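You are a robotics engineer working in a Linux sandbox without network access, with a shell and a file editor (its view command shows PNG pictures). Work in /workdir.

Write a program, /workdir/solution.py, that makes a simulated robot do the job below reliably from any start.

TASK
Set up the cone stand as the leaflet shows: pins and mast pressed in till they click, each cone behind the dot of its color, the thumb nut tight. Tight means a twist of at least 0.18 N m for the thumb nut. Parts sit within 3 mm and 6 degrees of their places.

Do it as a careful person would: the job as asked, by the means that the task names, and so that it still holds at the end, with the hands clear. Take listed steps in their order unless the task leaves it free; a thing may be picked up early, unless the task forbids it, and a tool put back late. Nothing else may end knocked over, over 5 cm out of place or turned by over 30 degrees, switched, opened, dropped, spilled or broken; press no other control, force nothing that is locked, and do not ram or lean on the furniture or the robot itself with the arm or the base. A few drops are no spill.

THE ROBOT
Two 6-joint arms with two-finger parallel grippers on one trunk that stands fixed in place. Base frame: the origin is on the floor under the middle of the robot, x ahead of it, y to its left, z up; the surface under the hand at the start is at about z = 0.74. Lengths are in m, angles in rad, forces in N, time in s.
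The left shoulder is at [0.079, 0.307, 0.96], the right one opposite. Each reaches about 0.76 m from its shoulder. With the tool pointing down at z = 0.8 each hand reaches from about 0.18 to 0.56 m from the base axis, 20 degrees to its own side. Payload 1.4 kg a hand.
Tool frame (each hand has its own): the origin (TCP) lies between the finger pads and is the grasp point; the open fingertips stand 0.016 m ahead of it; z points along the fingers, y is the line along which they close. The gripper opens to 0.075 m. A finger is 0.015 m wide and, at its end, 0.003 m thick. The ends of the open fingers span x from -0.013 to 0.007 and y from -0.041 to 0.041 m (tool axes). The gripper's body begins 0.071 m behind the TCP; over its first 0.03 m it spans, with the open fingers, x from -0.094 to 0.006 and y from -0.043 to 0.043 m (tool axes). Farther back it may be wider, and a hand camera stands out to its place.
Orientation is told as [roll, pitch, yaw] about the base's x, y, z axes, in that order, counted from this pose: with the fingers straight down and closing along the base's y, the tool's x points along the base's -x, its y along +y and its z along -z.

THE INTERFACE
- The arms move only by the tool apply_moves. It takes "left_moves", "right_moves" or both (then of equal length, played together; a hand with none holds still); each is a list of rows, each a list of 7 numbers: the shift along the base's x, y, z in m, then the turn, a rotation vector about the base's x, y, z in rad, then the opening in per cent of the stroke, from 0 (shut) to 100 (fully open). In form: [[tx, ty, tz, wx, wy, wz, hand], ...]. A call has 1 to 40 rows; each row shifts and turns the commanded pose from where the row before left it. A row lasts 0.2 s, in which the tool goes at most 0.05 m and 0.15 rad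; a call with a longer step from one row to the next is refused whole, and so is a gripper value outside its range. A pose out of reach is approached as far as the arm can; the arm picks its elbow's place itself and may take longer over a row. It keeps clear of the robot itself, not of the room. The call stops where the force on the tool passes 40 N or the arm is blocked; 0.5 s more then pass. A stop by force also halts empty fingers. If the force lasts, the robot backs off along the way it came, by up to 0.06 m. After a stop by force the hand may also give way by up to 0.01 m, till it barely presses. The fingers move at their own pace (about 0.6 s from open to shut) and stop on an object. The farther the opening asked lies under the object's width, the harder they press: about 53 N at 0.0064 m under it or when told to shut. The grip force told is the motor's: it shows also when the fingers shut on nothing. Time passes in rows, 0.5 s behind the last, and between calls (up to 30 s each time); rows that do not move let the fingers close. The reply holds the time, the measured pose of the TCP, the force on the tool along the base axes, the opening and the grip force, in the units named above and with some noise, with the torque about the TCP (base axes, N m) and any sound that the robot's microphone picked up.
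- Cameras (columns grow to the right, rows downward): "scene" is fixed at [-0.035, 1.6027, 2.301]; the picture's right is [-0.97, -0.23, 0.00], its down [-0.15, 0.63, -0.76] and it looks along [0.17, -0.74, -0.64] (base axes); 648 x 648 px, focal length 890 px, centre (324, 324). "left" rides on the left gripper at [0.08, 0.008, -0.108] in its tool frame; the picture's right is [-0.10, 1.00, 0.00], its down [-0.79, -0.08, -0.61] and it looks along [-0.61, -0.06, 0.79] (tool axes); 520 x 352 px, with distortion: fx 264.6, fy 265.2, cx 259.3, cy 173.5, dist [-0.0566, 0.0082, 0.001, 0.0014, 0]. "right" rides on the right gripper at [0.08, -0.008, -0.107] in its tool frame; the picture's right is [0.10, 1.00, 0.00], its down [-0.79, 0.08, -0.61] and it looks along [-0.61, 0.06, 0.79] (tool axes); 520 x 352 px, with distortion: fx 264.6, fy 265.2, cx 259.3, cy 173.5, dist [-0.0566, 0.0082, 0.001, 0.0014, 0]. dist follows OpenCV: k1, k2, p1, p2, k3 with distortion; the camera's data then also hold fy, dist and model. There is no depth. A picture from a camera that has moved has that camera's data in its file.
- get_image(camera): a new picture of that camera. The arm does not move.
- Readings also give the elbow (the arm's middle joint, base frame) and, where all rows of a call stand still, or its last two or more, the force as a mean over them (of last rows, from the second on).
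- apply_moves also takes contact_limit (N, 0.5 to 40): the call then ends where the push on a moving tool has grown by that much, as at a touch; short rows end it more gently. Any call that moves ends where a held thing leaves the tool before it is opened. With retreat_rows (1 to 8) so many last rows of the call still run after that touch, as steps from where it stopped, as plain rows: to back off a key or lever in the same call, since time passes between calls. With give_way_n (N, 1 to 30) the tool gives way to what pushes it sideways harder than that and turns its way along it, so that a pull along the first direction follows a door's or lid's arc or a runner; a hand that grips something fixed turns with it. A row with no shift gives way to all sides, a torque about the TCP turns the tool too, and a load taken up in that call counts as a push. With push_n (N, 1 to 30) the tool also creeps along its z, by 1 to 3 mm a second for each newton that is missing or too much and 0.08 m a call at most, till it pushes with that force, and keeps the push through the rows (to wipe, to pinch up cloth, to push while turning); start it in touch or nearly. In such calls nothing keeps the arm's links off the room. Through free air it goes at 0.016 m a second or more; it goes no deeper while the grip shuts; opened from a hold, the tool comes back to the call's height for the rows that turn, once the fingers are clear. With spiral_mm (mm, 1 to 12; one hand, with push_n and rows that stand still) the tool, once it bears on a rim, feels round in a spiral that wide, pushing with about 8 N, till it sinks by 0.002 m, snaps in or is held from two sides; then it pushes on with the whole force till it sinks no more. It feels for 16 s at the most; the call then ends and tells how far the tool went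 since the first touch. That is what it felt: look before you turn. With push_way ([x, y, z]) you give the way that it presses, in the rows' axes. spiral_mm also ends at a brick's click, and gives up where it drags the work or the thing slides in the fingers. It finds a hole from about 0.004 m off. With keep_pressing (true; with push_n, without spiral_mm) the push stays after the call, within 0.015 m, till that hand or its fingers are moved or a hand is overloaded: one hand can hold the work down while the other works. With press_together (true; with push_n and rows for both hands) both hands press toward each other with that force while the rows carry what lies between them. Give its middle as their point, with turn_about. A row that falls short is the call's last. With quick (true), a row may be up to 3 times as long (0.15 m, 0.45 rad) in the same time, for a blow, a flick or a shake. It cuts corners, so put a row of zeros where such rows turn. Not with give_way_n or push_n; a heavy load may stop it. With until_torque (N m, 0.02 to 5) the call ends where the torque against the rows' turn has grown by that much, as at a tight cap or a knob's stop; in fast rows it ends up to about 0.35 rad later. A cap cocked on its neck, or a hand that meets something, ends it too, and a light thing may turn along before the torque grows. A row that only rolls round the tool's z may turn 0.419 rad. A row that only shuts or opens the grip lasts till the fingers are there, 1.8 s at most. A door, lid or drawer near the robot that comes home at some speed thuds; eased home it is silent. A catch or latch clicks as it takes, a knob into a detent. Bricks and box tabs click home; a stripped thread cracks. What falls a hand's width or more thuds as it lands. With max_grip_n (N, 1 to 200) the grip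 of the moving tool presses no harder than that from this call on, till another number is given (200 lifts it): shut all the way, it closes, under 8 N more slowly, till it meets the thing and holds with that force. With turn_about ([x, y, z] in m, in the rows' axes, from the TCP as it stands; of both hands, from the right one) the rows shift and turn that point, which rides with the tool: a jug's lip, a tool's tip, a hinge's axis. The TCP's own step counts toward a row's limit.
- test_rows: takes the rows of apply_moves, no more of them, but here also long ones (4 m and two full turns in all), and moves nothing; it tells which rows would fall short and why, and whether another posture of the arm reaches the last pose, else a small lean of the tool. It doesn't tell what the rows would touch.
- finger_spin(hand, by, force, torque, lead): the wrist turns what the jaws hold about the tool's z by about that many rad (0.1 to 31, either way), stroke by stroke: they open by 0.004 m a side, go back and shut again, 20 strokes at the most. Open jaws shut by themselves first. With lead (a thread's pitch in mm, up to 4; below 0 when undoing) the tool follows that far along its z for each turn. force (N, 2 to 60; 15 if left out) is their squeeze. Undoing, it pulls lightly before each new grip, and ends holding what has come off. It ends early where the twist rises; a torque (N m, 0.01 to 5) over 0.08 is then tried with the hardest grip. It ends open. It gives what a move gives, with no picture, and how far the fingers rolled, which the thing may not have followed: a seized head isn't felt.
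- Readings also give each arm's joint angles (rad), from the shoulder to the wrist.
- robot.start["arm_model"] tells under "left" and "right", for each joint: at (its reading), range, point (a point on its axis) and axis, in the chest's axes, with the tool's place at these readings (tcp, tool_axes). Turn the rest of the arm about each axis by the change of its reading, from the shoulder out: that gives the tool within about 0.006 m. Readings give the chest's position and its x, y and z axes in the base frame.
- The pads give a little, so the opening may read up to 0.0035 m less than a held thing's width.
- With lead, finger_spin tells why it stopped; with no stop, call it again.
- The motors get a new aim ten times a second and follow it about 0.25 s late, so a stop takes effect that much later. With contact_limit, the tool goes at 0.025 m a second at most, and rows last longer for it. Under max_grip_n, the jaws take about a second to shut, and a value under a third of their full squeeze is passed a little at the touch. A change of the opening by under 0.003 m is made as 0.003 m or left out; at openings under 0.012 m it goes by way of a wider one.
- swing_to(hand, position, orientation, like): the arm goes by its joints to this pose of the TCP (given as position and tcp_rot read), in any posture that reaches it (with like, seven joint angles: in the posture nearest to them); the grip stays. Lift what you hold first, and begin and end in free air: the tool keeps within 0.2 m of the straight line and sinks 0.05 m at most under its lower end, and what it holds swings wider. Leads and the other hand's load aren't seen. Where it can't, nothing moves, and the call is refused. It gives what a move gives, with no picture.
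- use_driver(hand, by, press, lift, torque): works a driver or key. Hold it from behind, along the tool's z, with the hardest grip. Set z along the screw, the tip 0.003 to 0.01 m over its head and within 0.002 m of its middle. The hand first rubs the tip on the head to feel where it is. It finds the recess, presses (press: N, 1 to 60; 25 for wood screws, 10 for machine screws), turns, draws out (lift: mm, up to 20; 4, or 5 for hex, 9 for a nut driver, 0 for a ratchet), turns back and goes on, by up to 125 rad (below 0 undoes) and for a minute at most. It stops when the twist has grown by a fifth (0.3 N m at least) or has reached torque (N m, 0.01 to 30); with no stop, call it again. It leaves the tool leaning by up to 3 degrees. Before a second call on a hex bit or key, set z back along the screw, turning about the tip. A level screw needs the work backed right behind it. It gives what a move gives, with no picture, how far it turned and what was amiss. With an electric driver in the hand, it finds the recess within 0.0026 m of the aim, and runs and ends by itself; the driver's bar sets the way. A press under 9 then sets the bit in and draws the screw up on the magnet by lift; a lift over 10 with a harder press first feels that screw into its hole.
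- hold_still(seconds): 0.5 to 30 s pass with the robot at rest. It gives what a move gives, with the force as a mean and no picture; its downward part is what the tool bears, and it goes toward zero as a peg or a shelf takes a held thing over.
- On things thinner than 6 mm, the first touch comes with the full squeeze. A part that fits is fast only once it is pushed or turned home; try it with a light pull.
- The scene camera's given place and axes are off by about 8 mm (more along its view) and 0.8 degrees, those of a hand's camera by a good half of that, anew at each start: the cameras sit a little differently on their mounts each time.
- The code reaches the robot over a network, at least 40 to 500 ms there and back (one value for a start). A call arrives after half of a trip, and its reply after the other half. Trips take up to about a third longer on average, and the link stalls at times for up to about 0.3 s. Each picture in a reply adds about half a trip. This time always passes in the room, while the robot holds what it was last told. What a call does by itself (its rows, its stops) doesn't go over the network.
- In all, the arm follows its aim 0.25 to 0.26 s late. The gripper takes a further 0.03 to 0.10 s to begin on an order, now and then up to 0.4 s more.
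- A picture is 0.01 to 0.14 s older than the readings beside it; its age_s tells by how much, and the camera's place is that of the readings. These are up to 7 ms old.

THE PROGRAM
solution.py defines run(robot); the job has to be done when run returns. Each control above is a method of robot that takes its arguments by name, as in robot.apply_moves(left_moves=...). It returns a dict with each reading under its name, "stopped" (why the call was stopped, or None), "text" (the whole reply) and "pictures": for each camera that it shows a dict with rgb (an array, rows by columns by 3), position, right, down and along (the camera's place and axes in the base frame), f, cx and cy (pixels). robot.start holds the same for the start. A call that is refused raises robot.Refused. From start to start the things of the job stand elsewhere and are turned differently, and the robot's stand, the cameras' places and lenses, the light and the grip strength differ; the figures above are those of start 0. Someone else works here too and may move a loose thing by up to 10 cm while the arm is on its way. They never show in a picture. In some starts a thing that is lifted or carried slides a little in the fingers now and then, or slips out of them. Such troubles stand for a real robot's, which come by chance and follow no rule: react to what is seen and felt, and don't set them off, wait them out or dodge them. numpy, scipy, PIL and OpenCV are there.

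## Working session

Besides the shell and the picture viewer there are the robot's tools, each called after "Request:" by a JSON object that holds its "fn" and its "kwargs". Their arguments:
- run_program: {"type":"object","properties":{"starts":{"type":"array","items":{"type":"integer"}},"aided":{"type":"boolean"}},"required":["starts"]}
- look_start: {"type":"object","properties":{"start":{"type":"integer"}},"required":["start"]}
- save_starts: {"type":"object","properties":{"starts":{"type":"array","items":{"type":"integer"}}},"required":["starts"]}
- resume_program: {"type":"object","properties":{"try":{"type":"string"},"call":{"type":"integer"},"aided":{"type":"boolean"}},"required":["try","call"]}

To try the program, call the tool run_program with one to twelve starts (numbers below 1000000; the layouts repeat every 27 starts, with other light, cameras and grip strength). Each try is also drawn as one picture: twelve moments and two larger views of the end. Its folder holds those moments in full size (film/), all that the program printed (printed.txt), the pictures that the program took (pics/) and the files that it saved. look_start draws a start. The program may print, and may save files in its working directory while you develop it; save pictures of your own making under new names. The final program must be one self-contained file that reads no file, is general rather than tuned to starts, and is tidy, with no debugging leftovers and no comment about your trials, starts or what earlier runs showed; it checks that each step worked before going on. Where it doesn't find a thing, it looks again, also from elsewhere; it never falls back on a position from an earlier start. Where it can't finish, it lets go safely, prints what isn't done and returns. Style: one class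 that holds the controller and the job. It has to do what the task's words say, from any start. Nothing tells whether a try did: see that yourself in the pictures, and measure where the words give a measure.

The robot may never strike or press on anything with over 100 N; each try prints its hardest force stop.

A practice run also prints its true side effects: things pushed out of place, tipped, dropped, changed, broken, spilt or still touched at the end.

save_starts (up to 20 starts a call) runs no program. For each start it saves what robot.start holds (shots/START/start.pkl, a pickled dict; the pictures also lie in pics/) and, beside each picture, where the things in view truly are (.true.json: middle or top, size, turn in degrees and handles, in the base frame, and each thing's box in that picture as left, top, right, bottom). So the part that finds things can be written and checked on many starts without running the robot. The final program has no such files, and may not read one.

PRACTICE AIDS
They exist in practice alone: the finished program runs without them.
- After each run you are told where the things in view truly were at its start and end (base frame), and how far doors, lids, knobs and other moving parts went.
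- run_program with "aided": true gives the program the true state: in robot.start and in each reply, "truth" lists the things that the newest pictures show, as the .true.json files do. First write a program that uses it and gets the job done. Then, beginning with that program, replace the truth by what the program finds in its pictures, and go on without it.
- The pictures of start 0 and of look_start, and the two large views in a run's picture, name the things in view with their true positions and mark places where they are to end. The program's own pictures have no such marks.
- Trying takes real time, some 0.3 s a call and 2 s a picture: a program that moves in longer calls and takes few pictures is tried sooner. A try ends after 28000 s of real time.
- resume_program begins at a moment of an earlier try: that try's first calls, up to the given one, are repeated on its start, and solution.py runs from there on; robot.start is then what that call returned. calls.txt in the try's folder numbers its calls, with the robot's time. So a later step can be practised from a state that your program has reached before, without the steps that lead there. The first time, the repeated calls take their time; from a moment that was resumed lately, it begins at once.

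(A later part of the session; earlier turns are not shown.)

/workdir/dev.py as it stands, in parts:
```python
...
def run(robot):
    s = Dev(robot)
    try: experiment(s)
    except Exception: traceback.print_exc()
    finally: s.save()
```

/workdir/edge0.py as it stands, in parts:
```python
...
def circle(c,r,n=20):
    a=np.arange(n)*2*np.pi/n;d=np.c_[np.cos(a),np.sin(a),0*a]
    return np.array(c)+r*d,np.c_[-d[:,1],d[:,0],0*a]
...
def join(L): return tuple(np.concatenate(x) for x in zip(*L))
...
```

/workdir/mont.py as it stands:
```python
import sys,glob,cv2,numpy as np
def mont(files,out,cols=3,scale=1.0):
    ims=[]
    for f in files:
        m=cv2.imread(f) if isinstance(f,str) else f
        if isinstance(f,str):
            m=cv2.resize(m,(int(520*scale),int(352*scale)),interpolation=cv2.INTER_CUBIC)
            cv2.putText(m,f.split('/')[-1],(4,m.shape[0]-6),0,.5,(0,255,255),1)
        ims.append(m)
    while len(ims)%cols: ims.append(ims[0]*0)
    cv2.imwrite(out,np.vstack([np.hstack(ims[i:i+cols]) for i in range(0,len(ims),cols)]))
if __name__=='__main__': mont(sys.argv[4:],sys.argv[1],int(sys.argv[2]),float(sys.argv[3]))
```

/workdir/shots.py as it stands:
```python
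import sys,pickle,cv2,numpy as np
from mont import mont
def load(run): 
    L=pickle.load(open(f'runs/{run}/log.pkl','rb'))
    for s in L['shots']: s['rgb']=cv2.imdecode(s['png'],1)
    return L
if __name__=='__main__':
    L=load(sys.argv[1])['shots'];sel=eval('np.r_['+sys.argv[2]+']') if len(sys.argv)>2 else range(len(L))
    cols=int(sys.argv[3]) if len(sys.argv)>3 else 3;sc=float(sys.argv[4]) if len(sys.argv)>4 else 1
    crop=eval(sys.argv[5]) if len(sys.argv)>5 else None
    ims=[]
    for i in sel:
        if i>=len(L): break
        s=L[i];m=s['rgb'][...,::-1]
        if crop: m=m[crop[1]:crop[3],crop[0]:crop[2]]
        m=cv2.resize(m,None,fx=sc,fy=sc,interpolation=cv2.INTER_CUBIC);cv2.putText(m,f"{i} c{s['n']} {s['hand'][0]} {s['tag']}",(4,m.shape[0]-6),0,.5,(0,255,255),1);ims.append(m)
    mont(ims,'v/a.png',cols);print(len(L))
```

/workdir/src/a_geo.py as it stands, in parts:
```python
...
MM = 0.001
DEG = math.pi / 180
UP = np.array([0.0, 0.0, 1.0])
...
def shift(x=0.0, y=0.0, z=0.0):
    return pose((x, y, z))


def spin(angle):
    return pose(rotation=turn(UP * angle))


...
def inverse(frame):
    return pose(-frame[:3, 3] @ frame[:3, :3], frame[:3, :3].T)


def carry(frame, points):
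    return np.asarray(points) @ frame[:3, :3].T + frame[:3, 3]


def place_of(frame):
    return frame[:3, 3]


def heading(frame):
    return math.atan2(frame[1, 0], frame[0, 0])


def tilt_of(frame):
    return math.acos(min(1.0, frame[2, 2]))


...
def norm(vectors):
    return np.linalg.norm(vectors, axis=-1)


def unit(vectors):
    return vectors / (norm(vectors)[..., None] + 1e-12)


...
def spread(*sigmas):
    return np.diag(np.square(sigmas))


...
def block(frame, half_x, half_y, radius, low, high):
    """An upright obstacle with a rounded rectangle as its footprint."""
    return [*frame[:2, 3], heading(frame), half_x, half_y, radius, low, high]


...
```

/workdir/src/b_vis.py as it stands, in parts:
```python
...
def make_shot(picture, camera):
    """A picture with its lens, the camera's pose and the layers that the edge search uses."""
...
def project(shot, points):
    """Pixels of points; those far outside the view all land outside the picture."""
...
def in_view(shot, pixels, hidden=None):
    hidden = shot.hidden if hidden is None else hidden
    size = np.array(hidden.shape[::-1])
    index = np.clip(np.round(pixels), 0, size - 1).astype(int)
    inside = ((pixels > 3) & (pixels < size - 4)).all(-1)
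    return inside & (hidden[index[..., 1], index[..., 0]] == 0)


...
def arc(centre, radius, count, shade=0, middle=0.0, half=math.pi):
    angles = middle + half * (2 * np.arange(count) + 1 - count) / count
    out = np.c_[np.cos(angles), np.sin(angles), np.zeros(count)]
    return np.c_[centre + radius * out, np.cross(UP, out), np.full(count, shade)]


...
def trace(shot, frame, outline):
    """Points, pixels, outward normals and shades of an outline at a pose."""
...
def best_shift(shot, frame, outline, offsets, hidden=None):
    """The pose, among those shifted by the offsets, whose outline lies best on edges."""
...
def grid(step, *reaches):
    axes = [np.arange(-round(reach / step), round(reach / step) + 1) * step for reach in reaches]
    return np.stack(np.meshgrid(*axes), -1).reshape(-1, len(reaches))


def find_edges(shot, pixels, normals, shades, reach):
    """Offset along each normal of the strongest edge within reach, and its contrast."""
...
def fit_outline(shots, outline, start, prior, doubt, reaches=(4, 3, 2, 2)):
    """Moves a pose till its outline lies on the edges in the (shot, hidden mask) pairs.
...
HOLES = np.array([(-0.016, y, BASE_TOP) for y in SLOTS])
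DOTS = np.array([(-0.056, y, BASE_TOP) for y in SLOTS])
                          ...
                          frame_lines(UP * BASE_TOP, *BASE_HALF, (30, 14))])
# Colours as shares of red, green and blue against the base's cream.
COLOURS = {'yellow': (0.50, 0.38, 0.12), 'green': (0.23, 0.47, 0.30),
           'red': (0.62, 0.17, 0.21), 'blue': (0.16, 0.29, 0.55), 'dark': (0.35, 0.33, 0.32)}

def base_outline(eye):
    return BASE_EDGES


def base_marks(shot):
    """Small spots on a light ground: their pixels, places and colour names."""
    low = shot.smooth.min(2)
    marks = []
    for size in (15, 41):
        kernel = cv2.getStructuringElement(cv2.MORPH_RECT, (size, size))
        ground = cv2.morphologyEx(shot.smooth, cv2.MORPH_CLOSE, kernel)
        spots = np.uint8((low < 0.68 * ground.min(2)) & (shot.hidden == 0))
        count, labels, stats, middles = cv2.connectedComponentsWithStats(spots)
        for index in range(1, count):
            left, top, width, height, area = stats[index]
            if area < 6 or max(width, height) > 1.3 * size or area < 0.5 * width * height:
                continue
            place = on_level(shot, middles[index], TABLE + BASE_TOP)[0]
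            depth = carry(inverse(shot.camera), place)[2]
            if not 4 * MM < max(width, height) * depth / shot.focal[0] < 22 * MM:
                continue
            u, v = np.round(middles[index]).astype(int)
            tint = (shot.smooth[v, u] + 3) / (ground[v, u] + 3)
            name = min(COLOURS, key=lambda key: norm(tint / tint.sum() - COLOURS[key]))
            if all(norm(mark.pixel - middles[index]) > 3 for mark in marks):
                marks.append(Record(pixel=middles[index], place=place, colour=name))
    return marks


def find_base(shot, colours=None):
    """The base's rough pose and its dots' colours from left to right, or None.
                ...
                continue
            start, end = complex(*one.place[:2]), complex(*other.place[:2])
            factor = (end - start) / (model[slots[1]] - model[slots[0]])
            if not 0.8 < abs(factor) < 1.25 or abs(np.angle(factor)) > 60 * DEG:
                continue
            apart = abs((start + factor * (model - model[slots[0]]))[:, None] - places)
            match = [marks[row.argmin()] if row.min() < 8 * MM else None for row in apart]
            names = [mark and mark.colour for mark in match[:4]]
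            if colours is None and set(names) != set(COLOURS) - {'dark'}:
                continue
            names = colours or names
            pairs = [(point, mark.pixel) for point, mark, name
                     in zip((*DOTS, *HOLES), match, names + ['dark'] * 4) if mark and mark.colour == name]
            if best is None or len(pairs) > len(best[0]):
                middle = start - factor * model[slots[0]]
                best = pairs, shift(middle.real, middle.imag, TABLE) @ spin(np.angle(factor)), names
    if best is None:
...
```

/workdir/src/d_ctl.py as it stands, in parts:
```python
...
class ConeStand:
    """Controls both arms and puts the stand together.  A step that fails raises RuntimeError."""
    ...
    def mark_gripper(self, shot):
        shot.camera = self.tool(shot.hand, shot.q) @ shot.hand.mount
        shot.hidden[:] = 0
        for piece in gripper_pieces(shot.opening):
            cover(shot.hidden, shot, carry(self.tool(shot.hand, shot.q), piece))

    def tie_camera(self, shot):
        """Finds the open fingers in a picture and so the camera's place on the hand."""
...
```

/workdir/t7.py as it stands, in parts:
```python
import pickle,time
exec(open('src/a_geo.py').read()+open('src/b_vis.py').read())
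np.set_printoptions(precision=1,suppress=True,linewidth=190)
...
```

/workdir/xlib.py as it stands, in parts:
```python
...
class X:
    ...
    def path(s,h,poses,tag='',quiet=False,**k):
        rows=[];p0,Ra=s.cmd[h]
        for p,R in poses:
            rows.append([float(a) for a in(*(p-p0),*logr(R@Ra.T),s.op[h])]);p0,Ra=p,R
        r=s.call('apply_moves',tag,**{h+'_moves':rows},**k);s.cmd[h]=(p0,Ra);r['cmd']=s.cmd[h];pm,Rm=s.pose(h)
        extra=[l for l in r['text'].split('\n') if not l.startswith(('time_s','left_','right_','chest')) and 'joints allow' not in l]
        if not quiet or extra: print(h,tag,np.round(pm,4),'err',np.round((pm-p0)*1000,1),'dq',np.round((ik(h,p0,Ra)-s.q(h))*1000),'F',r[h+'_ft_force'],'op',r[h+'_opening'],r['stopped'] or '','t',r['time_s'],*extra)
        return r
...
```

View /workdir/v/a.png

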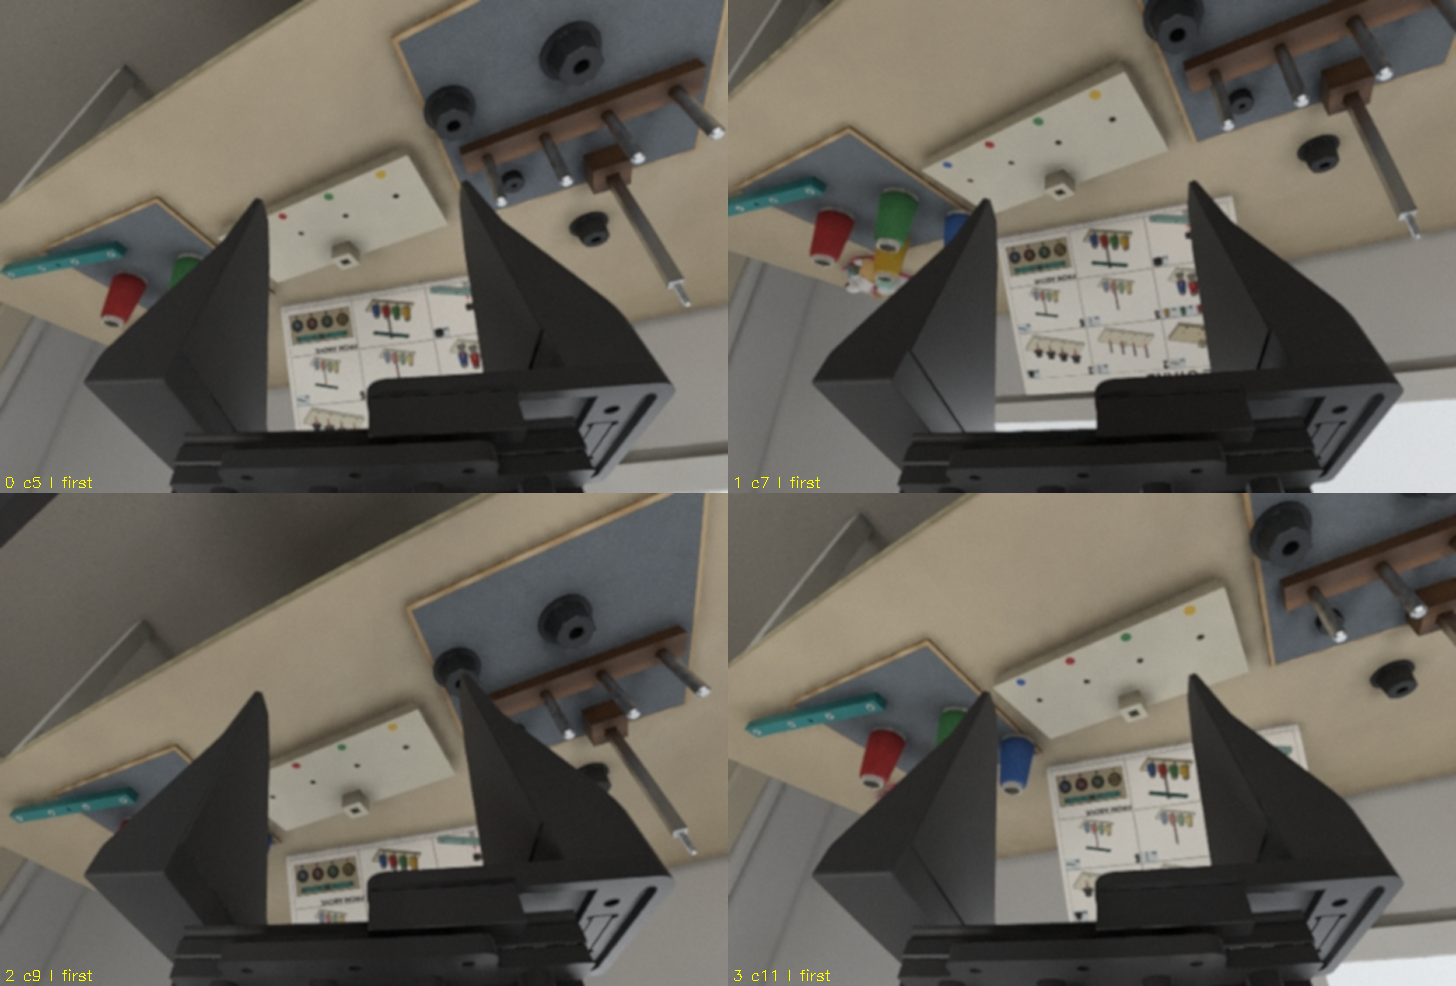

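```bash
cd /workdir; cat > off.py <<'E'
import pickle,json,glob,sys,time
for f in sorted(glob.glob('/workdir/src/[a-z]_*.py')): exec(compile(open(f).read(),f,'exec'))
from shots import load
from mont import mont
np.set_printoptions(precision=1, suppress=True, linewidth=170)
def show(f): return f'{place_of(f)*1000} yaw {heading(f)/DEG:.1f} tilt {tilt_of(f)/DEG:.1f}'
def stand(run):
    class R: start=pickle.load(open(f'shots/{int(run.split("start")[1])%27}/start.pkl','rb'))
    return ConeStand(R)
def toshot(s,r,keep=False):
    h=s.hands[r['hand']=='right']
    if not keep: s.state=r['state'].copy(); h.mount=r['mount']
    h.q=r['q'];h.opening=r['opening']
    sh=make_shot(dict(rgb=r['rgb'],f=r['f'][0],fy=r['f'][1],cx=r['c'][0],cy=r['c'][1],dist=r['lens']),np.eye(4));sh.hand=h;sh.q=r['q'];sh.opening=r['opening'];s.mark_gripper(sh);sh.rec=r
    return sh
def draw(sh,items,sc=2,crop=None,hidden=None):
    m=cv2.resize(sh.rgb[...,::-1].copy(),None,fx=sc,fy=sc,interpolation=cv2.INTER_CUBIC)
    for frame,outline,col in items:
        _,px,_,_=trace(sh,frame,outline)
        for p,v in zip(px,in_view(sh,px,hidden)):
            if v: cv2.circle(m,tuple(np.int32((p+.5)*sc-.5+.5)),1,col,-1) if sc>2.5 else m.__setitem__((int((p[1]+.5)*sc),int((p[0]+.5)*sc)),col)
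    if crop is not None:
        u,v,r=crop;M=np.float32([[1,0,-(u-r)*sc],[0,1,-(v-r)*sc]]).round();m=cv2.warpAffine(m,M,(int(2*r*sc),int(2*r*sc)))
    return m
E
cat > t13.py <<'E'
exec(open('off.py').read())
for run in('018_start15','018_start19'):
    s=stand(run);L=load(run)
    for r in L['shots']:
        sh=toshot(s,r);print(s.tie_camera(sh),[(m.colour,m.pixel.round()) for m in base_marks(sh) if m.pixel[1]<170 and 130<m.pixel[0]<340])
        f=find_base(sh)
        if f:
            fit=fit_outline([(sh,sh.hidden)],base_outline,f.frame,f.frame,spread(*[0.008]*3,*[0.03]*3));print('   ',show(f.frame),fit.share,fit.hits)
E
python3 t13.py
```

```text
True [('dark', array([209.,   1.])), ('dark', array([310.,  10.])), ('dark', array([324.,  90.])), ('dark', array([293., 109.])), ('dark', array([300., 120.])), ('yellow', array([272., 124.])), ('green', array([234., 140.])), ('dark', array([282., 140.])), ('dark', array([201., 154.])), ('dark', array([317., 151.]))]
True [('dark', array([305.,  17.])), ('dark', array([320.,  25.])), ('yellow', array([262.,  68.])), ('green', array([221.,  86.])), ('dark', array([274.,  85.])), ('dark', array([236., 101.])), ('dark', array([186., 103.])), ('dark', array([156., 118.])), ('dark', array([237., 137.])), ('dark', array([133., 146.]))]
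True [('dark', array([280., 167.]))]
True [('yellow', array([329.,  84.])), ('green', array([284., 102.])), ('dark', array([337., 103.])), ('dark', array([244., 120.])), ('dark', array([294., 119.])), ('dark', array([256., 134.])), ('blue', array([209., 135.])), ('dark', array([222., 148.])), ('dark', array([290., 157.])), ('dark', array([157.,   4.]))]
True [('dark', array([201.,  80.])), ('dark', array([180.,  89.])), ('dark', array([320.,  91.])), ('dark', array([320., 134.])), ('dark', array([257., 150.])), ('dark', array([218., 162.])), ('dark', array([265., 165.]))]
True [('dark', array([141.,  11.])), ('dark', array([158.,  33.])), ('dark', array([321.,  36.])), ('dark', array([249., 103.])), ('green', array([208., 117.])), ('dark', array([258., 120.])), ('dark', array([291., 130.])), ('dark', array([170., 130.])), ('dark', array([219., 132.])), ('dark', array([216., 167.])), ('dark', array([289., 168.])), ('dark', array([237., 162.]))]
False [('dark', array([198.,   1.])), ('dark', array([194., 134.])), ('dark', array([320., 137.])), ('dark', array([171.,   2.]))]
True [('dark', array([186.,   1.])), ('dark', array([230.,   4.])), ('dark', array([235.,  32.])), ('dark', array([135.,  94.])), ('yellow', array([306., 108.])), ('green', array([262., 123.])), ('dark', array([311., 126.])), ('dark', array([221., 137.])), ('dark', array([270., 140.])), ('dark', array([231., 152.]))]
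```

```bash
cd /workdir; cat > t14.py <<'E'
exec(open('off.py').read())
import os
D={k:[] for k in range(5)}
for run in sorted(os.listdir('runs')):
    if run[:3] not in('017','018'): continue
    s=stand(run);L=load(run)
    if len(L['shots'])<10: continue
    for r in L['shots'][5:]:
        sh=toshot(s,r)
        ground=cv2.morphologyEx(sh.smooth,cv2.MORPH_CLOSE,np.ones((15,15),np.uint8))
        for m in base_marks(sh):
            px=project(sh,carry(s.base,np.vstack([DOTS,HOLES])));k=norm(px-m.pixel).argmin()
            if norm(px[k]-m.pixel)<2.5:
                u,v=np.round(m.pixel).astype(int);D[min(k,4)].append(unit(1-sh.smooth[v,u]/(ground[v,u]+1)))
np.set_printoptions(precision=2)
M={k:np.median(v,0) for k,v in D.items()}
for k,v in D.items(): print(k,len(v),M[k],np.percentile(norm(np.array(v)-M[k]),[50,95,100]),sum(min(M,key=lambda j:norm(x-M[j]))!=k for x in v))
E
python3 t14.py
```

```text
0 81 [0.05 0.25 0.97] [0.04 0.09 0.18] 0
1 92 [0.71 0.37 0.59] [0.02 0.08 0.32] 0
2 107 [0.2  0.71 0.68] [0.04 0.13 0.16] 0
3 79 [0.79 0.59 0.16] [0.05 0.13 0.16] 0
4 329 [0.56 0.57 0.6 ] [0.01 0.03 0.04] 0
```

```bash
cd /workdir; python3 - <<'E'
s=open('src/b_vis.py').read()
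i=s.index("# Colours as shares");j=s.index("def base_outline")
s=s[:i]+"""# How much red, green and blue a spot of each colour takes from the base's cream.
SPOTS = {'yellow': (0.05, 0.25, 0.97), 'green': (0.71, 0.37, 0.59), 'red': (0.2, 0.71, 0.68),
         'blue': (0.79, 0.59, 0.16), 'dark': (0.56, 0.57, 0.6)}


"""+s[j:]
s=s.replace("""            tint = (shot.smooth[v, u] + 3) / (ground[v, u] + 3)
            name = min(COLOURS, key=lambda key: norm(tint / tint.sum() - COLOURS[key]))
""","""            loss = unit(1 - shot.smooth[v, u] / (ground[v, u] + 1))
            name = min(SPOTS, key=lambda key: norm(loss - SPOTS[key]))
""").replace("set(COLOURS)","set(SPOTS)").replace("low < 0.68 * ground.min(2)","low < 0.74 * ground.min(2)")
open('src/b_vis.py','w').write(s)
E
python3 t13.py | grep -v '^[TF]'; python3 - <<'E'
import sys;sys.path.insert(0,'/workdir')
from shots import load
for run in ('007','009','011','013','014'):
    print(run,[(i,s['hand'][0],s['tag']) for i,s in enumerate(load(run+'_start4')['shots'])])
E
```

```text
    [563.9 -57.8 726.7] yaw 3.6 tilt 1.7 0.9372693726937269 254
    [564.  -57.3 730.4] yaw 3.1 tilt 1.7 0.9520295202952029 258
    [573.2 -99.4 762.1] yaw -5.3 tilt 3.1 0.9496124031007752 245
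007 [(0, 'l', ''), (1, 'l', 'over hole'), (2, 'l', 'near'), (3, 'l', 'touch'), (4, 'l', 'wiggle'), (5, 'l', 'pressed'), (6, 'l', 'open'), (7, 'l', 'over hole'), (8, 'l', 'near'), (9, 'l', 'touch'), (10, 'l', 'wiggle'), (11, 'l', 'pressed'), (12, 'l', 'open')]
009 [(0, 'r', 'over holder'), (1, 'r', 'at'), (2, 'r', 'lifted'), (3, 'r', 'hover'), (4, 'r', 'near'), (5, 'r', 'wiggle'), (6, 'r', 'down'), (7, 'r', 'open'), (8, 'r', 'over cone'), (9, 'r', 'at'), (10, 'r', 'lifted'), (11, 'r', 'hover'), (12, 'r', 'near'), (13, 'r', 'down'), (14, 'r', 'down'), (15, 'r', 'open'), (16, 'l', 'over mast'), (17, 'l', 'at'), (18, 'l', 'lifted'), (19, 'l', 'hover'), (20, 'l', 'near')]
011 [(0, 'l', 'over mast'), (1, 'l', 'at'), (2, 'l', 'lifted'), (3, 'l', 'hover'), (4, 'l', 'near'), (5, 'r', 'side'), (6, 'l', 'touch'), (7, 'l', 'wiggle'), (8, 'r', 'wiggle'), (9, 'l', 'pressed'), (10, 'l', 'open'), (11, 'r', 'done'), (12, 'r', 'over bar'), (13, 'r', 'at'), (14, 'r', 'lifted'), (15, 'r', 'up'), (16, 'l', 'under')]
013 [(0, 'r', 'over bar'), (1, 'r', 'at'), (2, 'r', 'lifted'), (3, 'r', 'hover'), (4, 'r', 'near'), (5, 'l', 'side'), (6, 'r', 'down'), (7, 'l', 'down'), (8, 'r', 'open'), (9, 'l', 'done'), (10, 'l', 'over nut'), (11, 'l', 'at'), (12, 'l', 'lifted'), (13, 'l', 'up'), (14, 'r', 'under')]
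014 [(0, 'l', 'hover'), (1, 'l', 'near'), (2, 'r', 'side'), (3, 'l', 'on'), (4, 'r', 'on'), (5, 'l', 'stroke'), (6, 'l', 'back'), (7, 'l', 'stroke'), (8, 'l', 'back'), (9, 'l', 'stroke'), (10, 'l', 'back'), (11, 'l', 'stroke'), (12, 'l', 'back'), (13, 'l', 'stroke'), (14, 'l', 'back'), (15, 'l', 'stroke'), (16, 'l', 'back'), (17, 'l', 'stroke'), (18, 'l', 'back'), (19, 'l', 'stroke'), (20, 'l', 'back')]
```

```bash
cd /workdir; cat > t15.py <<'E'
import sys,cv2,numpy as np
from shots import load
from mont import mont
ims=[]
for run,i in(('009',0),('009',2),('009',3),('009',7),('009',8),('009',11),('009',16),('009',18),('013',0),('013',5),('013',11),('014',2)):
    s=load(run+'_start4')['shots'][i];m=s['rgb'][...,::-1][0:270,130:390].astype(np.float32)
    m=np.uint8(255*(m/255)**0.7);m=cv2.resize(m,None,fx=1.5,fy=1.5,interpolation=cv2.INTER_CUBIC);cv2.putText(m,f"{run} {i} {s['tag']}",(4,m.shape[0]-6),0,.5,(0,255,255),1);ims.append(m)
mont(ims,'v/a.png',4)
E
python3 t15.py
```

```text
(no output)
```

View /workdir/v/a.png

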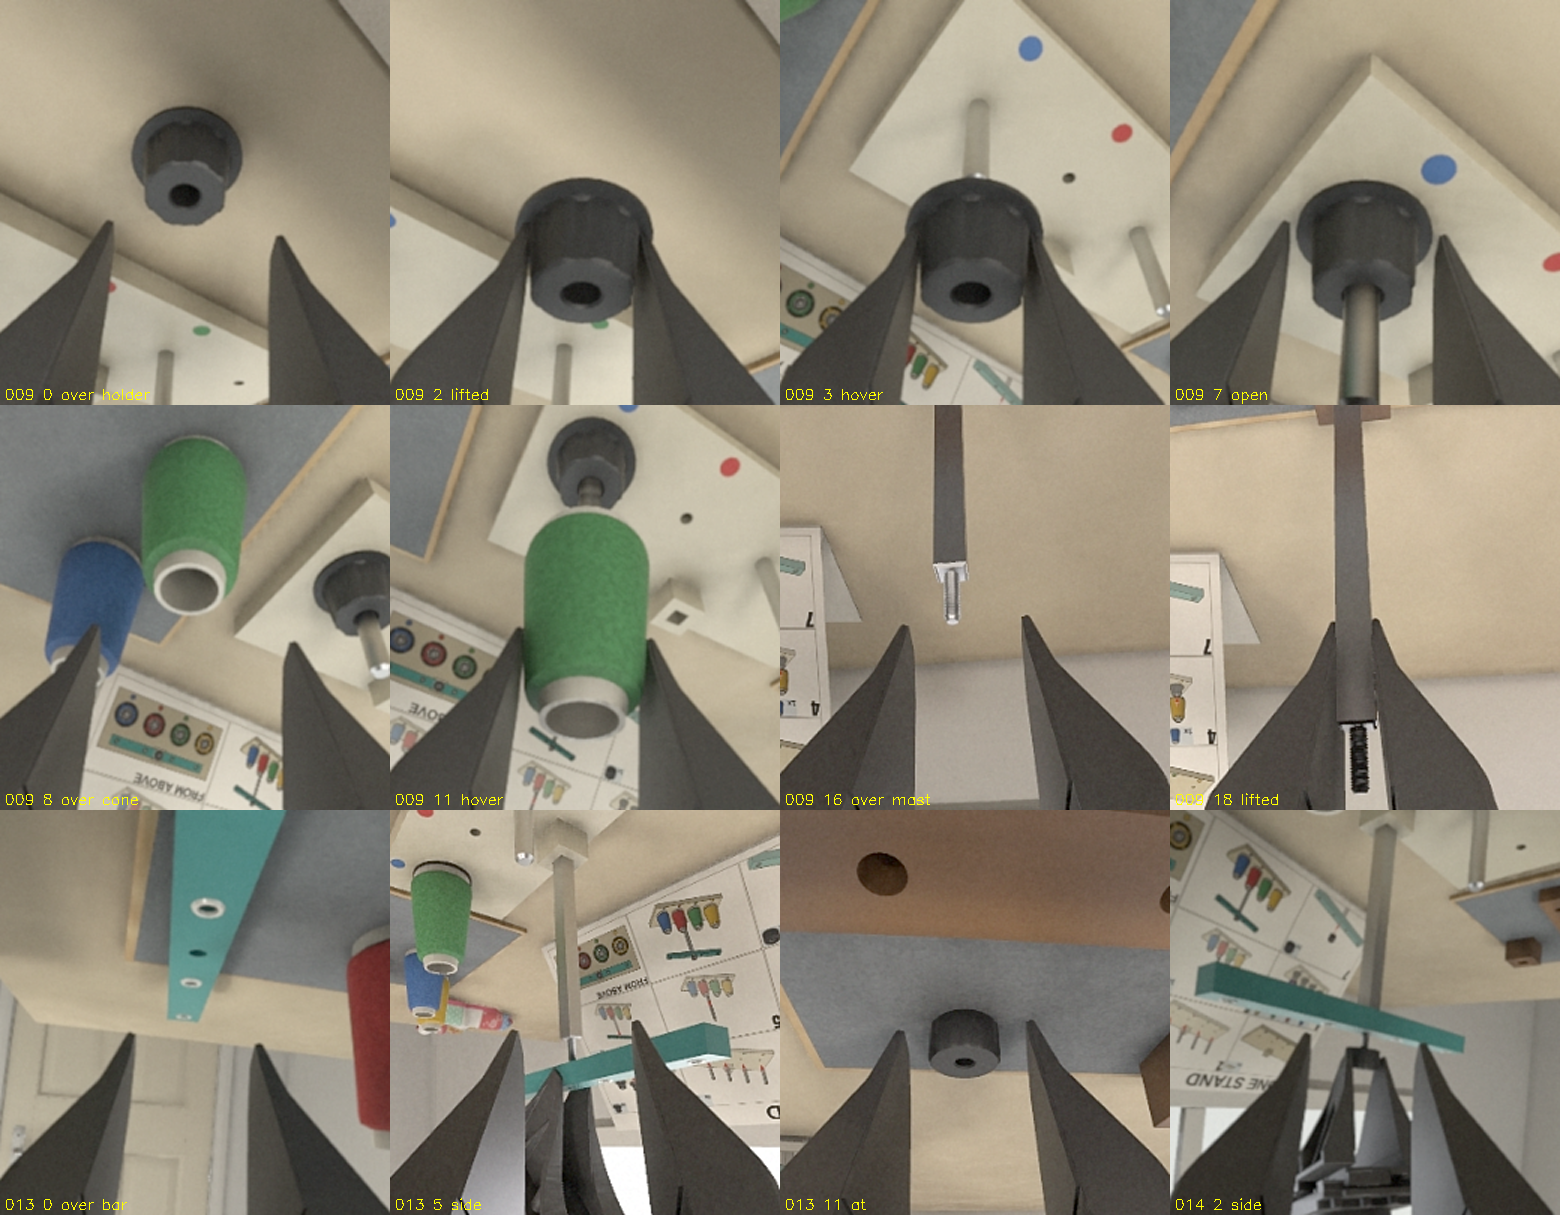

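```bash
cd /workdir; cat > src/c_parts.py <<'E'

# ------------------------------------------------------------------------------------ parts
# A part's frame lies in the middle of its underside, with z up; the bar runs along its y.

# The stacked convex pieces of each kind: half x, half y, lower and upper radius, low, high (mm).
SHAPES = {'pin': [(0, 0, 4, 4, 0, 12), (0, 0, 6, 6, 12, 79), (0, 0, 6, 4, 79, 82)],
          'mast': [(6, 6, 0, 0, 0, 168), (0, 0, 2.8, 2.8, 168, 190)],
          'holder': [(0, 0, 25, 25, 0, 3), (0, 0, 21, 18, 3, 30)],
          'cone': [(0, 0, 26, 26, 0, 6), (0, 0, 27.5, 22, 6, 74), (0, 0, 22, 17, 74, 78),
                   (0, 0, 15.5, 15, 78, 86)],
          'bar': [(11, 122, 0, 0, 0, 16)],
          'nut': [(0, 0, 12.8, 12.8, 0, 15)],
          'rack': [(14, 112, 0, 0, 0, 16)],
          'block': [(16, 16, 0, 0, 0, 22)]}
# Circles on a kind's top: y, radius (mm) and shade.
RINGS = {'holder': [(0, 6.5, 1)], 'cone': [(0, 12.5, 1)], 'nut': [(0, 3, 1)],
         'bar': [(y, 5, -1) for y in (-108, -36, 36, 108)] + [(0, 3.3, 1)]}
SHADES = {'holder': 1, 'nut': 1}


def piece_corners(half_x, half_y, lower, upper, low, high):
    count = 32 if lower else 4
    angles = (np.arange(count) + 0.5) * 2 * math.pi / count
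    out = np.c_[np.cos(angles), np.sin(angles)]
    return np.vstack([np.c_[np.sign(out) * (half_x, half_y) + radius * out, np.full(count, z)]
                      for radius, z in ((lower, low), (upper, high))]) * MM


def silhouette(kind):
    """The outline of a kind: the rim of its pieces as seen from an eye, and its rings."""
    pieces = [piece_corners(*piece) for piece in SHAPES[kind]]
    top = SHAPES[kind][-1][-1] * MM

    def outline(eye):
        ahead = unit(UP * top / 2 - eye)
        across = unit(np.cross(ahead, (0.123, 0.456, 0.789)))
        spacing = norm(UP * top / 2 - eye) / 130

        def flat(points):
            return (points - eye) @ np.c_[np.cross(ahead, across), across] / np.maximum(
                (points - eye) @ ahead, 1e-3)[:, None]

        rims = [piece[cv2.convexHull(np.float32(100 * flat(piece)), returnPoints=False)[:, 0]]
                for piece in pieces]
        rows = []
        for rim in rims:
            edges = np.roll(rim, -1, 0) - rim
            lengths = norm(np.cross(edges, unit(rim - eye)))
            ends = np.cumsum(lengths)
            at = np.arange(spacing / 2, ends[-1], spacing)
            index = np.searchsorted(ends, at)
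            points = rim[index] + edges[index] * (1 - (ends[index] - at) / lengths[index])[:, None]
            free = np.minimum(ends[index] - at, at - ends[index] + lengths[index]) > (
                0.5 * spacing * (len(rim) < 9))
            for other in rims:
                if other is not rim:
                    walls = unit(np.cross(other - eye, np.roll(other, -1, 0) - eye))
                    free &= ((points - eye) @ walls.T).max(1) > 0.4 * spacing
            rows.append(np.c_[points, unit(edges[index]), np.full(len(at), SHADES.get(kind, 0))][free])
        if eye[2] - top > 0.3 * norm(eye):
            rows += [arc(np.array([0, y * MM, top]), radius * MM, int(5 * radius * MM / spacing) + 1, shade)
                     for y, radius, shade in RINGS.get(kind, ())]
        return np.vstack(rows)

    return outline


OUTLINES = {kind: silhouette(kind) for kind in SHAPES}


def new_part(kind, frame=None, colour=None):
    return Record(kind=kind, colour=colour, frame=frame, holder=None, grip=None, placed=False)


def part_hull(part):
    return np.vstack([piece_corners(*piece) for piece in SHAPES[part.kind]])


def part_blocks(part):
    blocks = []
    for piece in SHAPES[part.kind]:
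        heights = carry(part.frame, piece_corners(*piece))[:, 2]
        middle = part.frame @ shift(z=(piece[4] + piece[5]) / 2 * MM)
        blocks.append(block(middle, *np.array(piece[:3]) * MM, heights.min(), heights.max()))
    return blocks


def part_balls(part):
    """Balls (x, y, z, radius) in the part's frame that fill it."""
    balls = []
    for half_x, half_y, radius, _, low, high in SHAPES[part.kind]:
        size = min(half_x + radius, (high - low) / 2, 12)
        inner = piece_corners(max(half_x - size, 0), 0, max(radius - size, 1e-3), 0, 0, 0)[:32:4] / MM
        balls += [(x, y + along, z, size) for x, y, _ in np.unique(inner.round(1), axis=0)
                  for along in np.linspace(-1, 1, 1 + half_y // 10) * max(half_y - size, 0)
                  for z in np.linspace(low + size, high - size, max(1, int((high - low) / size / 1.5)))]
    return np.array(balls) * MM
E
cat >> off.py <<'E'
KINDS = {'spool pin': 'pin', 'square mast': 'mast', 'cone holder': 'holder', 'thread guide bar': 'bar', 'thumb nut': 'nut'}
def tparts(truth):
    out=[]
    for t in truth or ():
        kind='cone' if t['name'].endswith('thread cone') else KINDS.get(t['name'])
        if kind:
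            p=new_part(kind,shift(*t['centre'])@spin((t['yaw']+90)*DEG)@shift(z=-t['size'][2]/2),t['name'].split()[0] if kind=='cone' else None);p.tilt=t['tilt'];out.append(p)
    return out
def residuals(sh,frame,outline,hidden=None,reach=3):
    pts,px,n,sd=trace(sh,frame,outline);o,c=find_edges(sh,px,n,sd,reach);v=in_view(sh,px,hidden)&(c>.08)
    d=carry(inverse(sh.camera),pts)[:,2]
    return carry(inverse(frame),pts)[v]*1000,(o*d/265*1000)[v],(n)[v]
E
cat > t16.py <<'E'
exec(open('off.py').read())
ims=[]
def one(run,i,kind,near,crop=70):
    s=stand(run);r=load(run)['shots'][i];sh=toshot(s,r)
    f=min((p.frame for p in tparts(r['truth']) if p.kind==kind),key=lambda f:norm(place_of(f)[:2]-(near if near is not None else place_of(r['tool'])[:2])))
    O=OUTLINES[kind]
    f,sc=best_shift(sh,f,O,grid(MM,.008,.008,0));fit=fit_outline([(sh,sh.hidden)],O,f,f,spread(.004,.004,.001,.005,.005,.02))
    print(run,i,kind,show(fit.frame),'%.2f %.2f'%(sc,fit.share),fit.hits)
    L,o,n=residuals(sh,fit.frame,O);top=SHAPES[kind][-1][-1]
    bins=np.round(L[:,2]/(top/15))*(top/15);print('    ',' '.join('%d:%.1f'%(b,np.median(o[bins==b])) for b in np.unique(bins)))
    u,v=project(sh,carry(fit.frame,UP*top*MM/2));ims.append(cv2.resize(draw(sh,[(fit.frame,O,(0,255,255))],200/crop,(u,v,crop)),(400,400)))
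for a in(('009_start4',0,'holder',None,50),('009_start4',1,'holder',None,60),('009_start4',2,'holder',None,60),('009_start4',8,'cone',None,80),('009_start4',9,'cone',None,90),('009_start4',11,'cone',None,90),
   ('009_start4',16,'mast',None,120),('009_start4',3,'pin',None,50),('007_start4',1,'pin',None,80),('013_start4',0,'bar',None,110),('013_start4',10,'nut',None,40),('013_start4',11,'nut',None,40)): one(*a)
mont(ims,'v/a.png',4)
E
python3 t16.py
```

```text
009_start4 0 holder [263.5   9.7 741.7] yaw -28.1 tilt 0.3 0.99 0.57 78
     0:0.1 2:1.1 4:1.4 26:1.0 28:-0.2 30:-0.2
009_start4 1 holder [263.4  10.7 741.6] yaw -28.2 tilt 0.3 0.93 0.58 102
     0:0.2 2:1.0 4:1.4 16:1.3 18:-0.1 20:-0.5 22:-0.6 24:-0.7 26:-0.5 28:-0.8 30:-0.1
009_start4 2 holder [264.3  11.2 799.1] yaw -28.1 tilt 0.3 0.93 0.78 94
     0:0.1 2:0.8 4:0.9 30:-0.1
009_start4 8 cone [ 396.7 -168.5  744.1] yaw 112.6 tilt 0.0 0.77 0.79 111
     0:-0.1 5:-0.2 11:0.4 17:-0.0 22:-0.2 28:-0.1 34:-0.4 40:-0.4 45:0.7 51:-0.4 57:-0.7 63:-0.7 68:-0.7 86:-0.4
009_start4 9 cone [ 396.4 -167.3  745. ] yaw 113.1 tilt 0.8 0.69 0.77 165
     0:-0.0 5:0.0 11:0.6 17:0.5 22:0.2 28:0.2 34:0.2 40:-0.1 45:-0.3 51:-0.5 57:-0.6 63:-1.0 68:-0.8 80:0.5 86:-0.2
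009_start4 11 cone [395.8 -49.9 845.8] yaw 112.3 tilt 0.3 0.79 0.60 111
     0:-0.1 5:-0.2 11:0.5 17:0.5 22:0.4 28:0.0 34:-0.0 40:-0.3 45:-0.3 86:-0.3
009_start4 16 mast [466.6 414.8 745.6] yaw -3.1 tilt 0.8 0.85 0.78 79
     76:0.2 88:-0.1 101:-0.1 114:-0.2 126:-0.2 139:-0.1 152:-0.1 164:0.1 177:-0.5 190:-0.6
009_start4 3 pin [393.  -50.1 748.9] yaw -2.0 tilt 0.1 0.78 0.84 46
     0:-2.5 10:0.2 16:0.2 21:0.0 27:0.0 32:0.0 38:-0.0 43:-0.0 49:-0.0 54:-0.1 60:-0.1 65:-0.2 71:-0.1
007_start4 1 pin [397.4  91.6 778.6] yaw -1.0 tilt 0.1 0.58 0.79 54
     0:-0.1 5:0.1 10:0.1 16:-0.2 21:-0.1 27:0.1 32:0.2 38:-1.2 82:-0.0
013_start4 0 bar [ 292.  -323.7  747.7] yaw -172.0 tilt 0.5 0.90 0.93 247
     16:-0.0
013_start4 10 nut [461.  315.6 745.9] yaw -0.1 tilt 0.0 0.98 0.66 50
     0:-1.2 2:-0.3 4:-0.3 6:-0.2 7:-0.3 8:0.0 9:-0.2 10:0.0 11:-0.2 12:-0.0 13:0.2 14:-0.1 15:-0.0
013_start4 11 nut [465.1 314.1 744.3] yaw 0.3 tilt 0.2 0.97 0.80 73
     0:-0.2 1:0.2 2:0.1 3:0.2 4:0.3 5:0.1 6:0.2 7:0.2 9:0.4 10:0.5 11:0.5 13:0.4 14:0.4 15:-0.0
```

View /workdir/v/a.png

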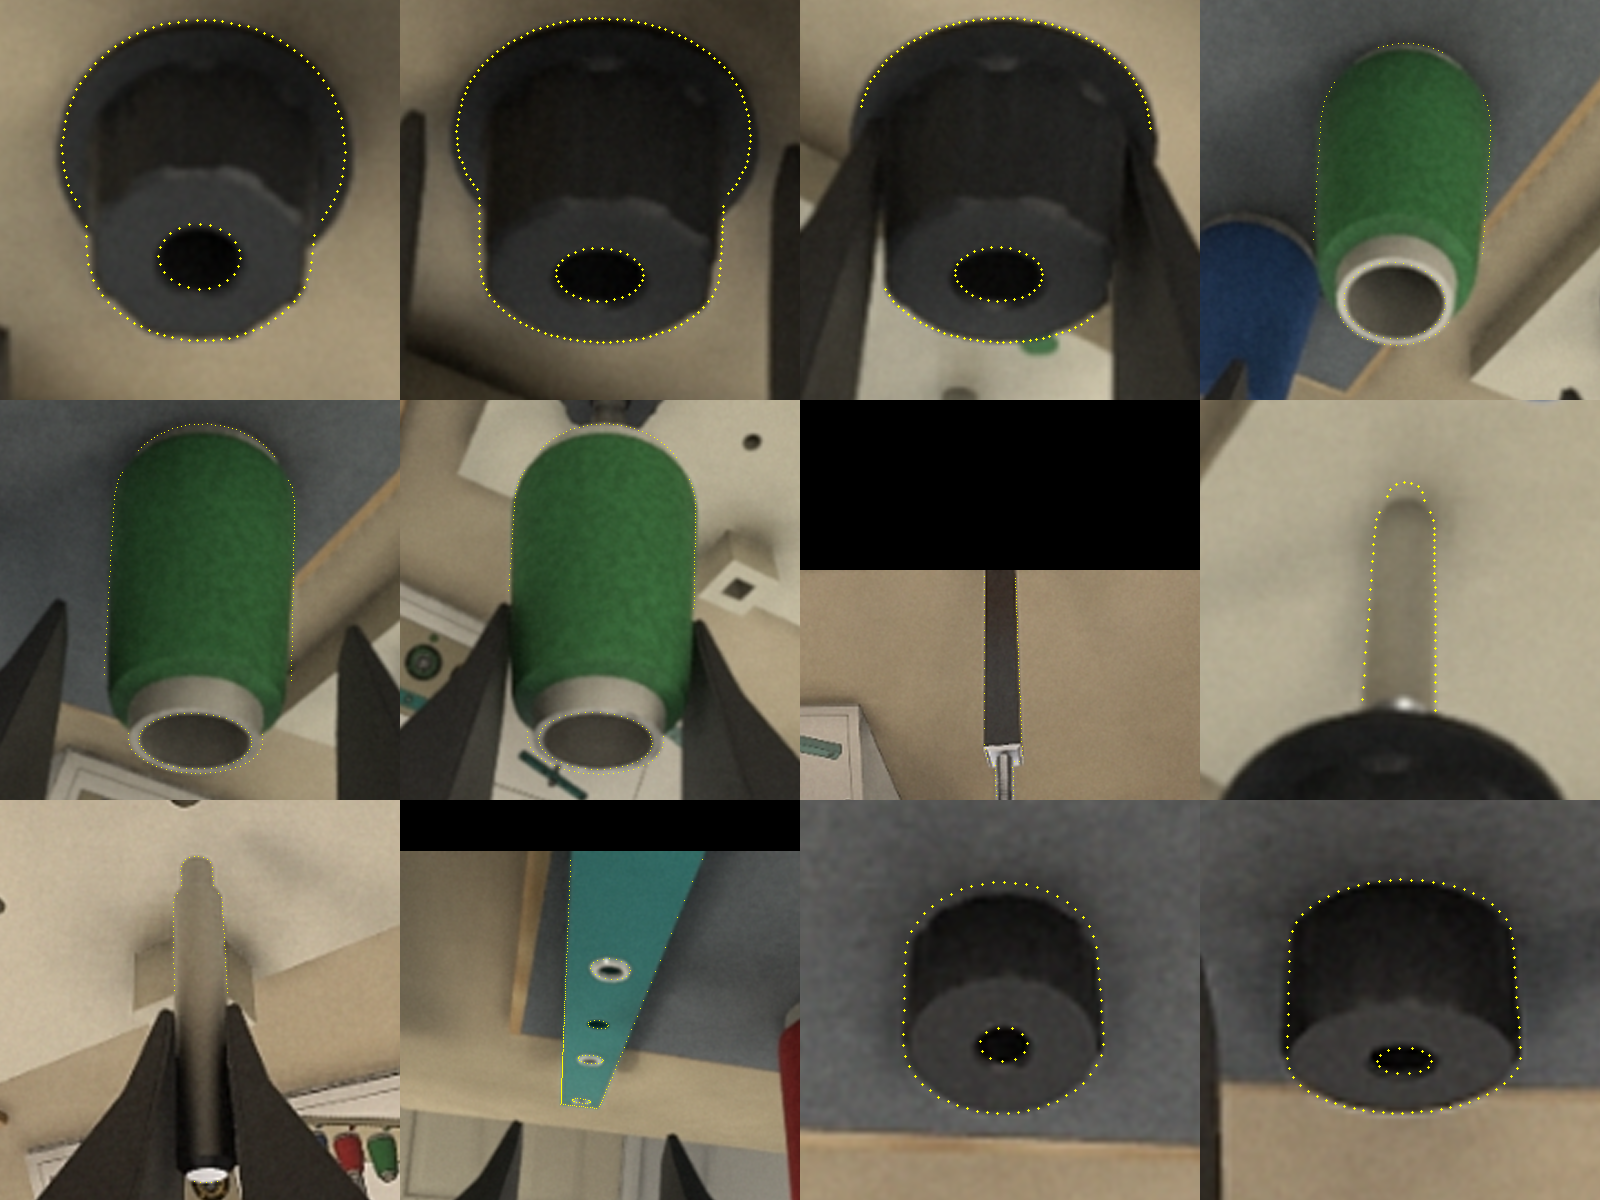

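```bash
cd /workdir; cat > t17.py <<'E'
exec(open('off.py').read())
def get(run,i,kind):
    s=stand(run);r=load(run)['shots'][i];sh=toshot(s,r)
    f=min((p.frame for p in tparts(r['truth']) if p.kind==kind),key=lambda f:norm(place_of(f)[:2]-place_of(r['tool'])[:2]))
    f0,sc=best_shift(sh,f,OUTLINES[kind],grid(MM,.008,.008,0));return sh,f0
def tune(kind,data,make,p):
    def cost(p):
        SHAPES[kind],RINGS[kind]=make(p);O=silhouette(kind);c=0
        for sh,f in data:
            fit=fit_outline([(sh,sh.hidden)],O,f,f,spread(.004,.004,.002,.005,.005,.02),(4,2))
            pts,px,n,sd=trace(sh,fit.frame,O);o,k=find_edges(sh,px,n,sd,3);v=in_view(sh,px)
            c+=np.where(k>.06,o**2/(o**2+1),1)[v].mean()
        return c/len(data)
    p=np.array(p,float);best=cost(p);print(best)
    for step in(1,.5,.5,.25,.25):
        for i in range(len(p)):
            for d in(step,-step):
                while 1:
                    q=p.copy();q[i]+=d;c=cost(q)
                    if c<best-1e-4:p,best=q,c
                    else:break
    print(kind,p.tolist(),best)
tune('holder',[get('009_start4',i,'holder') for i in(0,1,2,3,7,8,11)],lambda p:([(0,0,p[0],p[0],0,p[1]),(0,0,p[2],p[3],p[1],30)],[(0,p[4],1)]),[26.3,4,20.5,17.6,6.5])
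tune('cone',[get('009_start4',i,'cone') for i in(8,9,10,11,15)]+[get('013_start4',5,'cone')],lambda p:([(0,0,p[0],p[0],0,p[1]),(0,0,p[2],p[3],p[1],p[4]),(0,0,p[3],p[5],p[4],p[6]),(0,0,p[7],p[7],p[6],86)],[(0,p[8],1)]),[26,6,28,21.3,74,17,78,15,12.5])
tune('nut',[get('013_start4',i,'nut') for i in(10,11,12,13)]+[get('014_start4',i,'nut') for i in(0,1,6,8)],lambda p:([(0,0,p[0],p[0],0,p[1]),(0,0,p[2],p[2],p[1],15)],[(0,p[3],1)]),[9,2,13,3])
E
time python3 t17.py; python3 - <<'E'
import sys;sys.path.insert(0,'/workdir')
import cv2,numpy as np
from shots import load
from mont import mont
ims=[]
for run,i,c in(('013',14,(130,60,390,260)),('014',2,(220,120,300,190)),('014',4,(220,120,300,190)),('014',0,(200,90,320,200))):
    s=load(run+'_start4')['shots'][i];m=s['rgb'][...,::-1][c[1]:c[3],c[0]:c[2]].astype(np.float32)
    ims.append(cv2.resize(np.uint8(255*(m/255)**0.6),(380,320),interpolation=cv2.INTER_CUBIC))
mont(ims,'v/a.png',4)
E
```

```text
0.15515381265441913
holder [26.55, 3.75, 21.25, 17.6, 6.75] 0.1431508406029089
0.30696768803072877
cone [25.0, 7.25, 28.0, 21.05, 73.5, 17.0, 78.25, 14.25, 12.25] 0.21268684373274335
0.20221477241452177
nut [12.25, 2.25, 13.0, 3.5] 0.16081448834215573
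real	0m21.670s
user	0m21.339s
sys	0m0.250s
```

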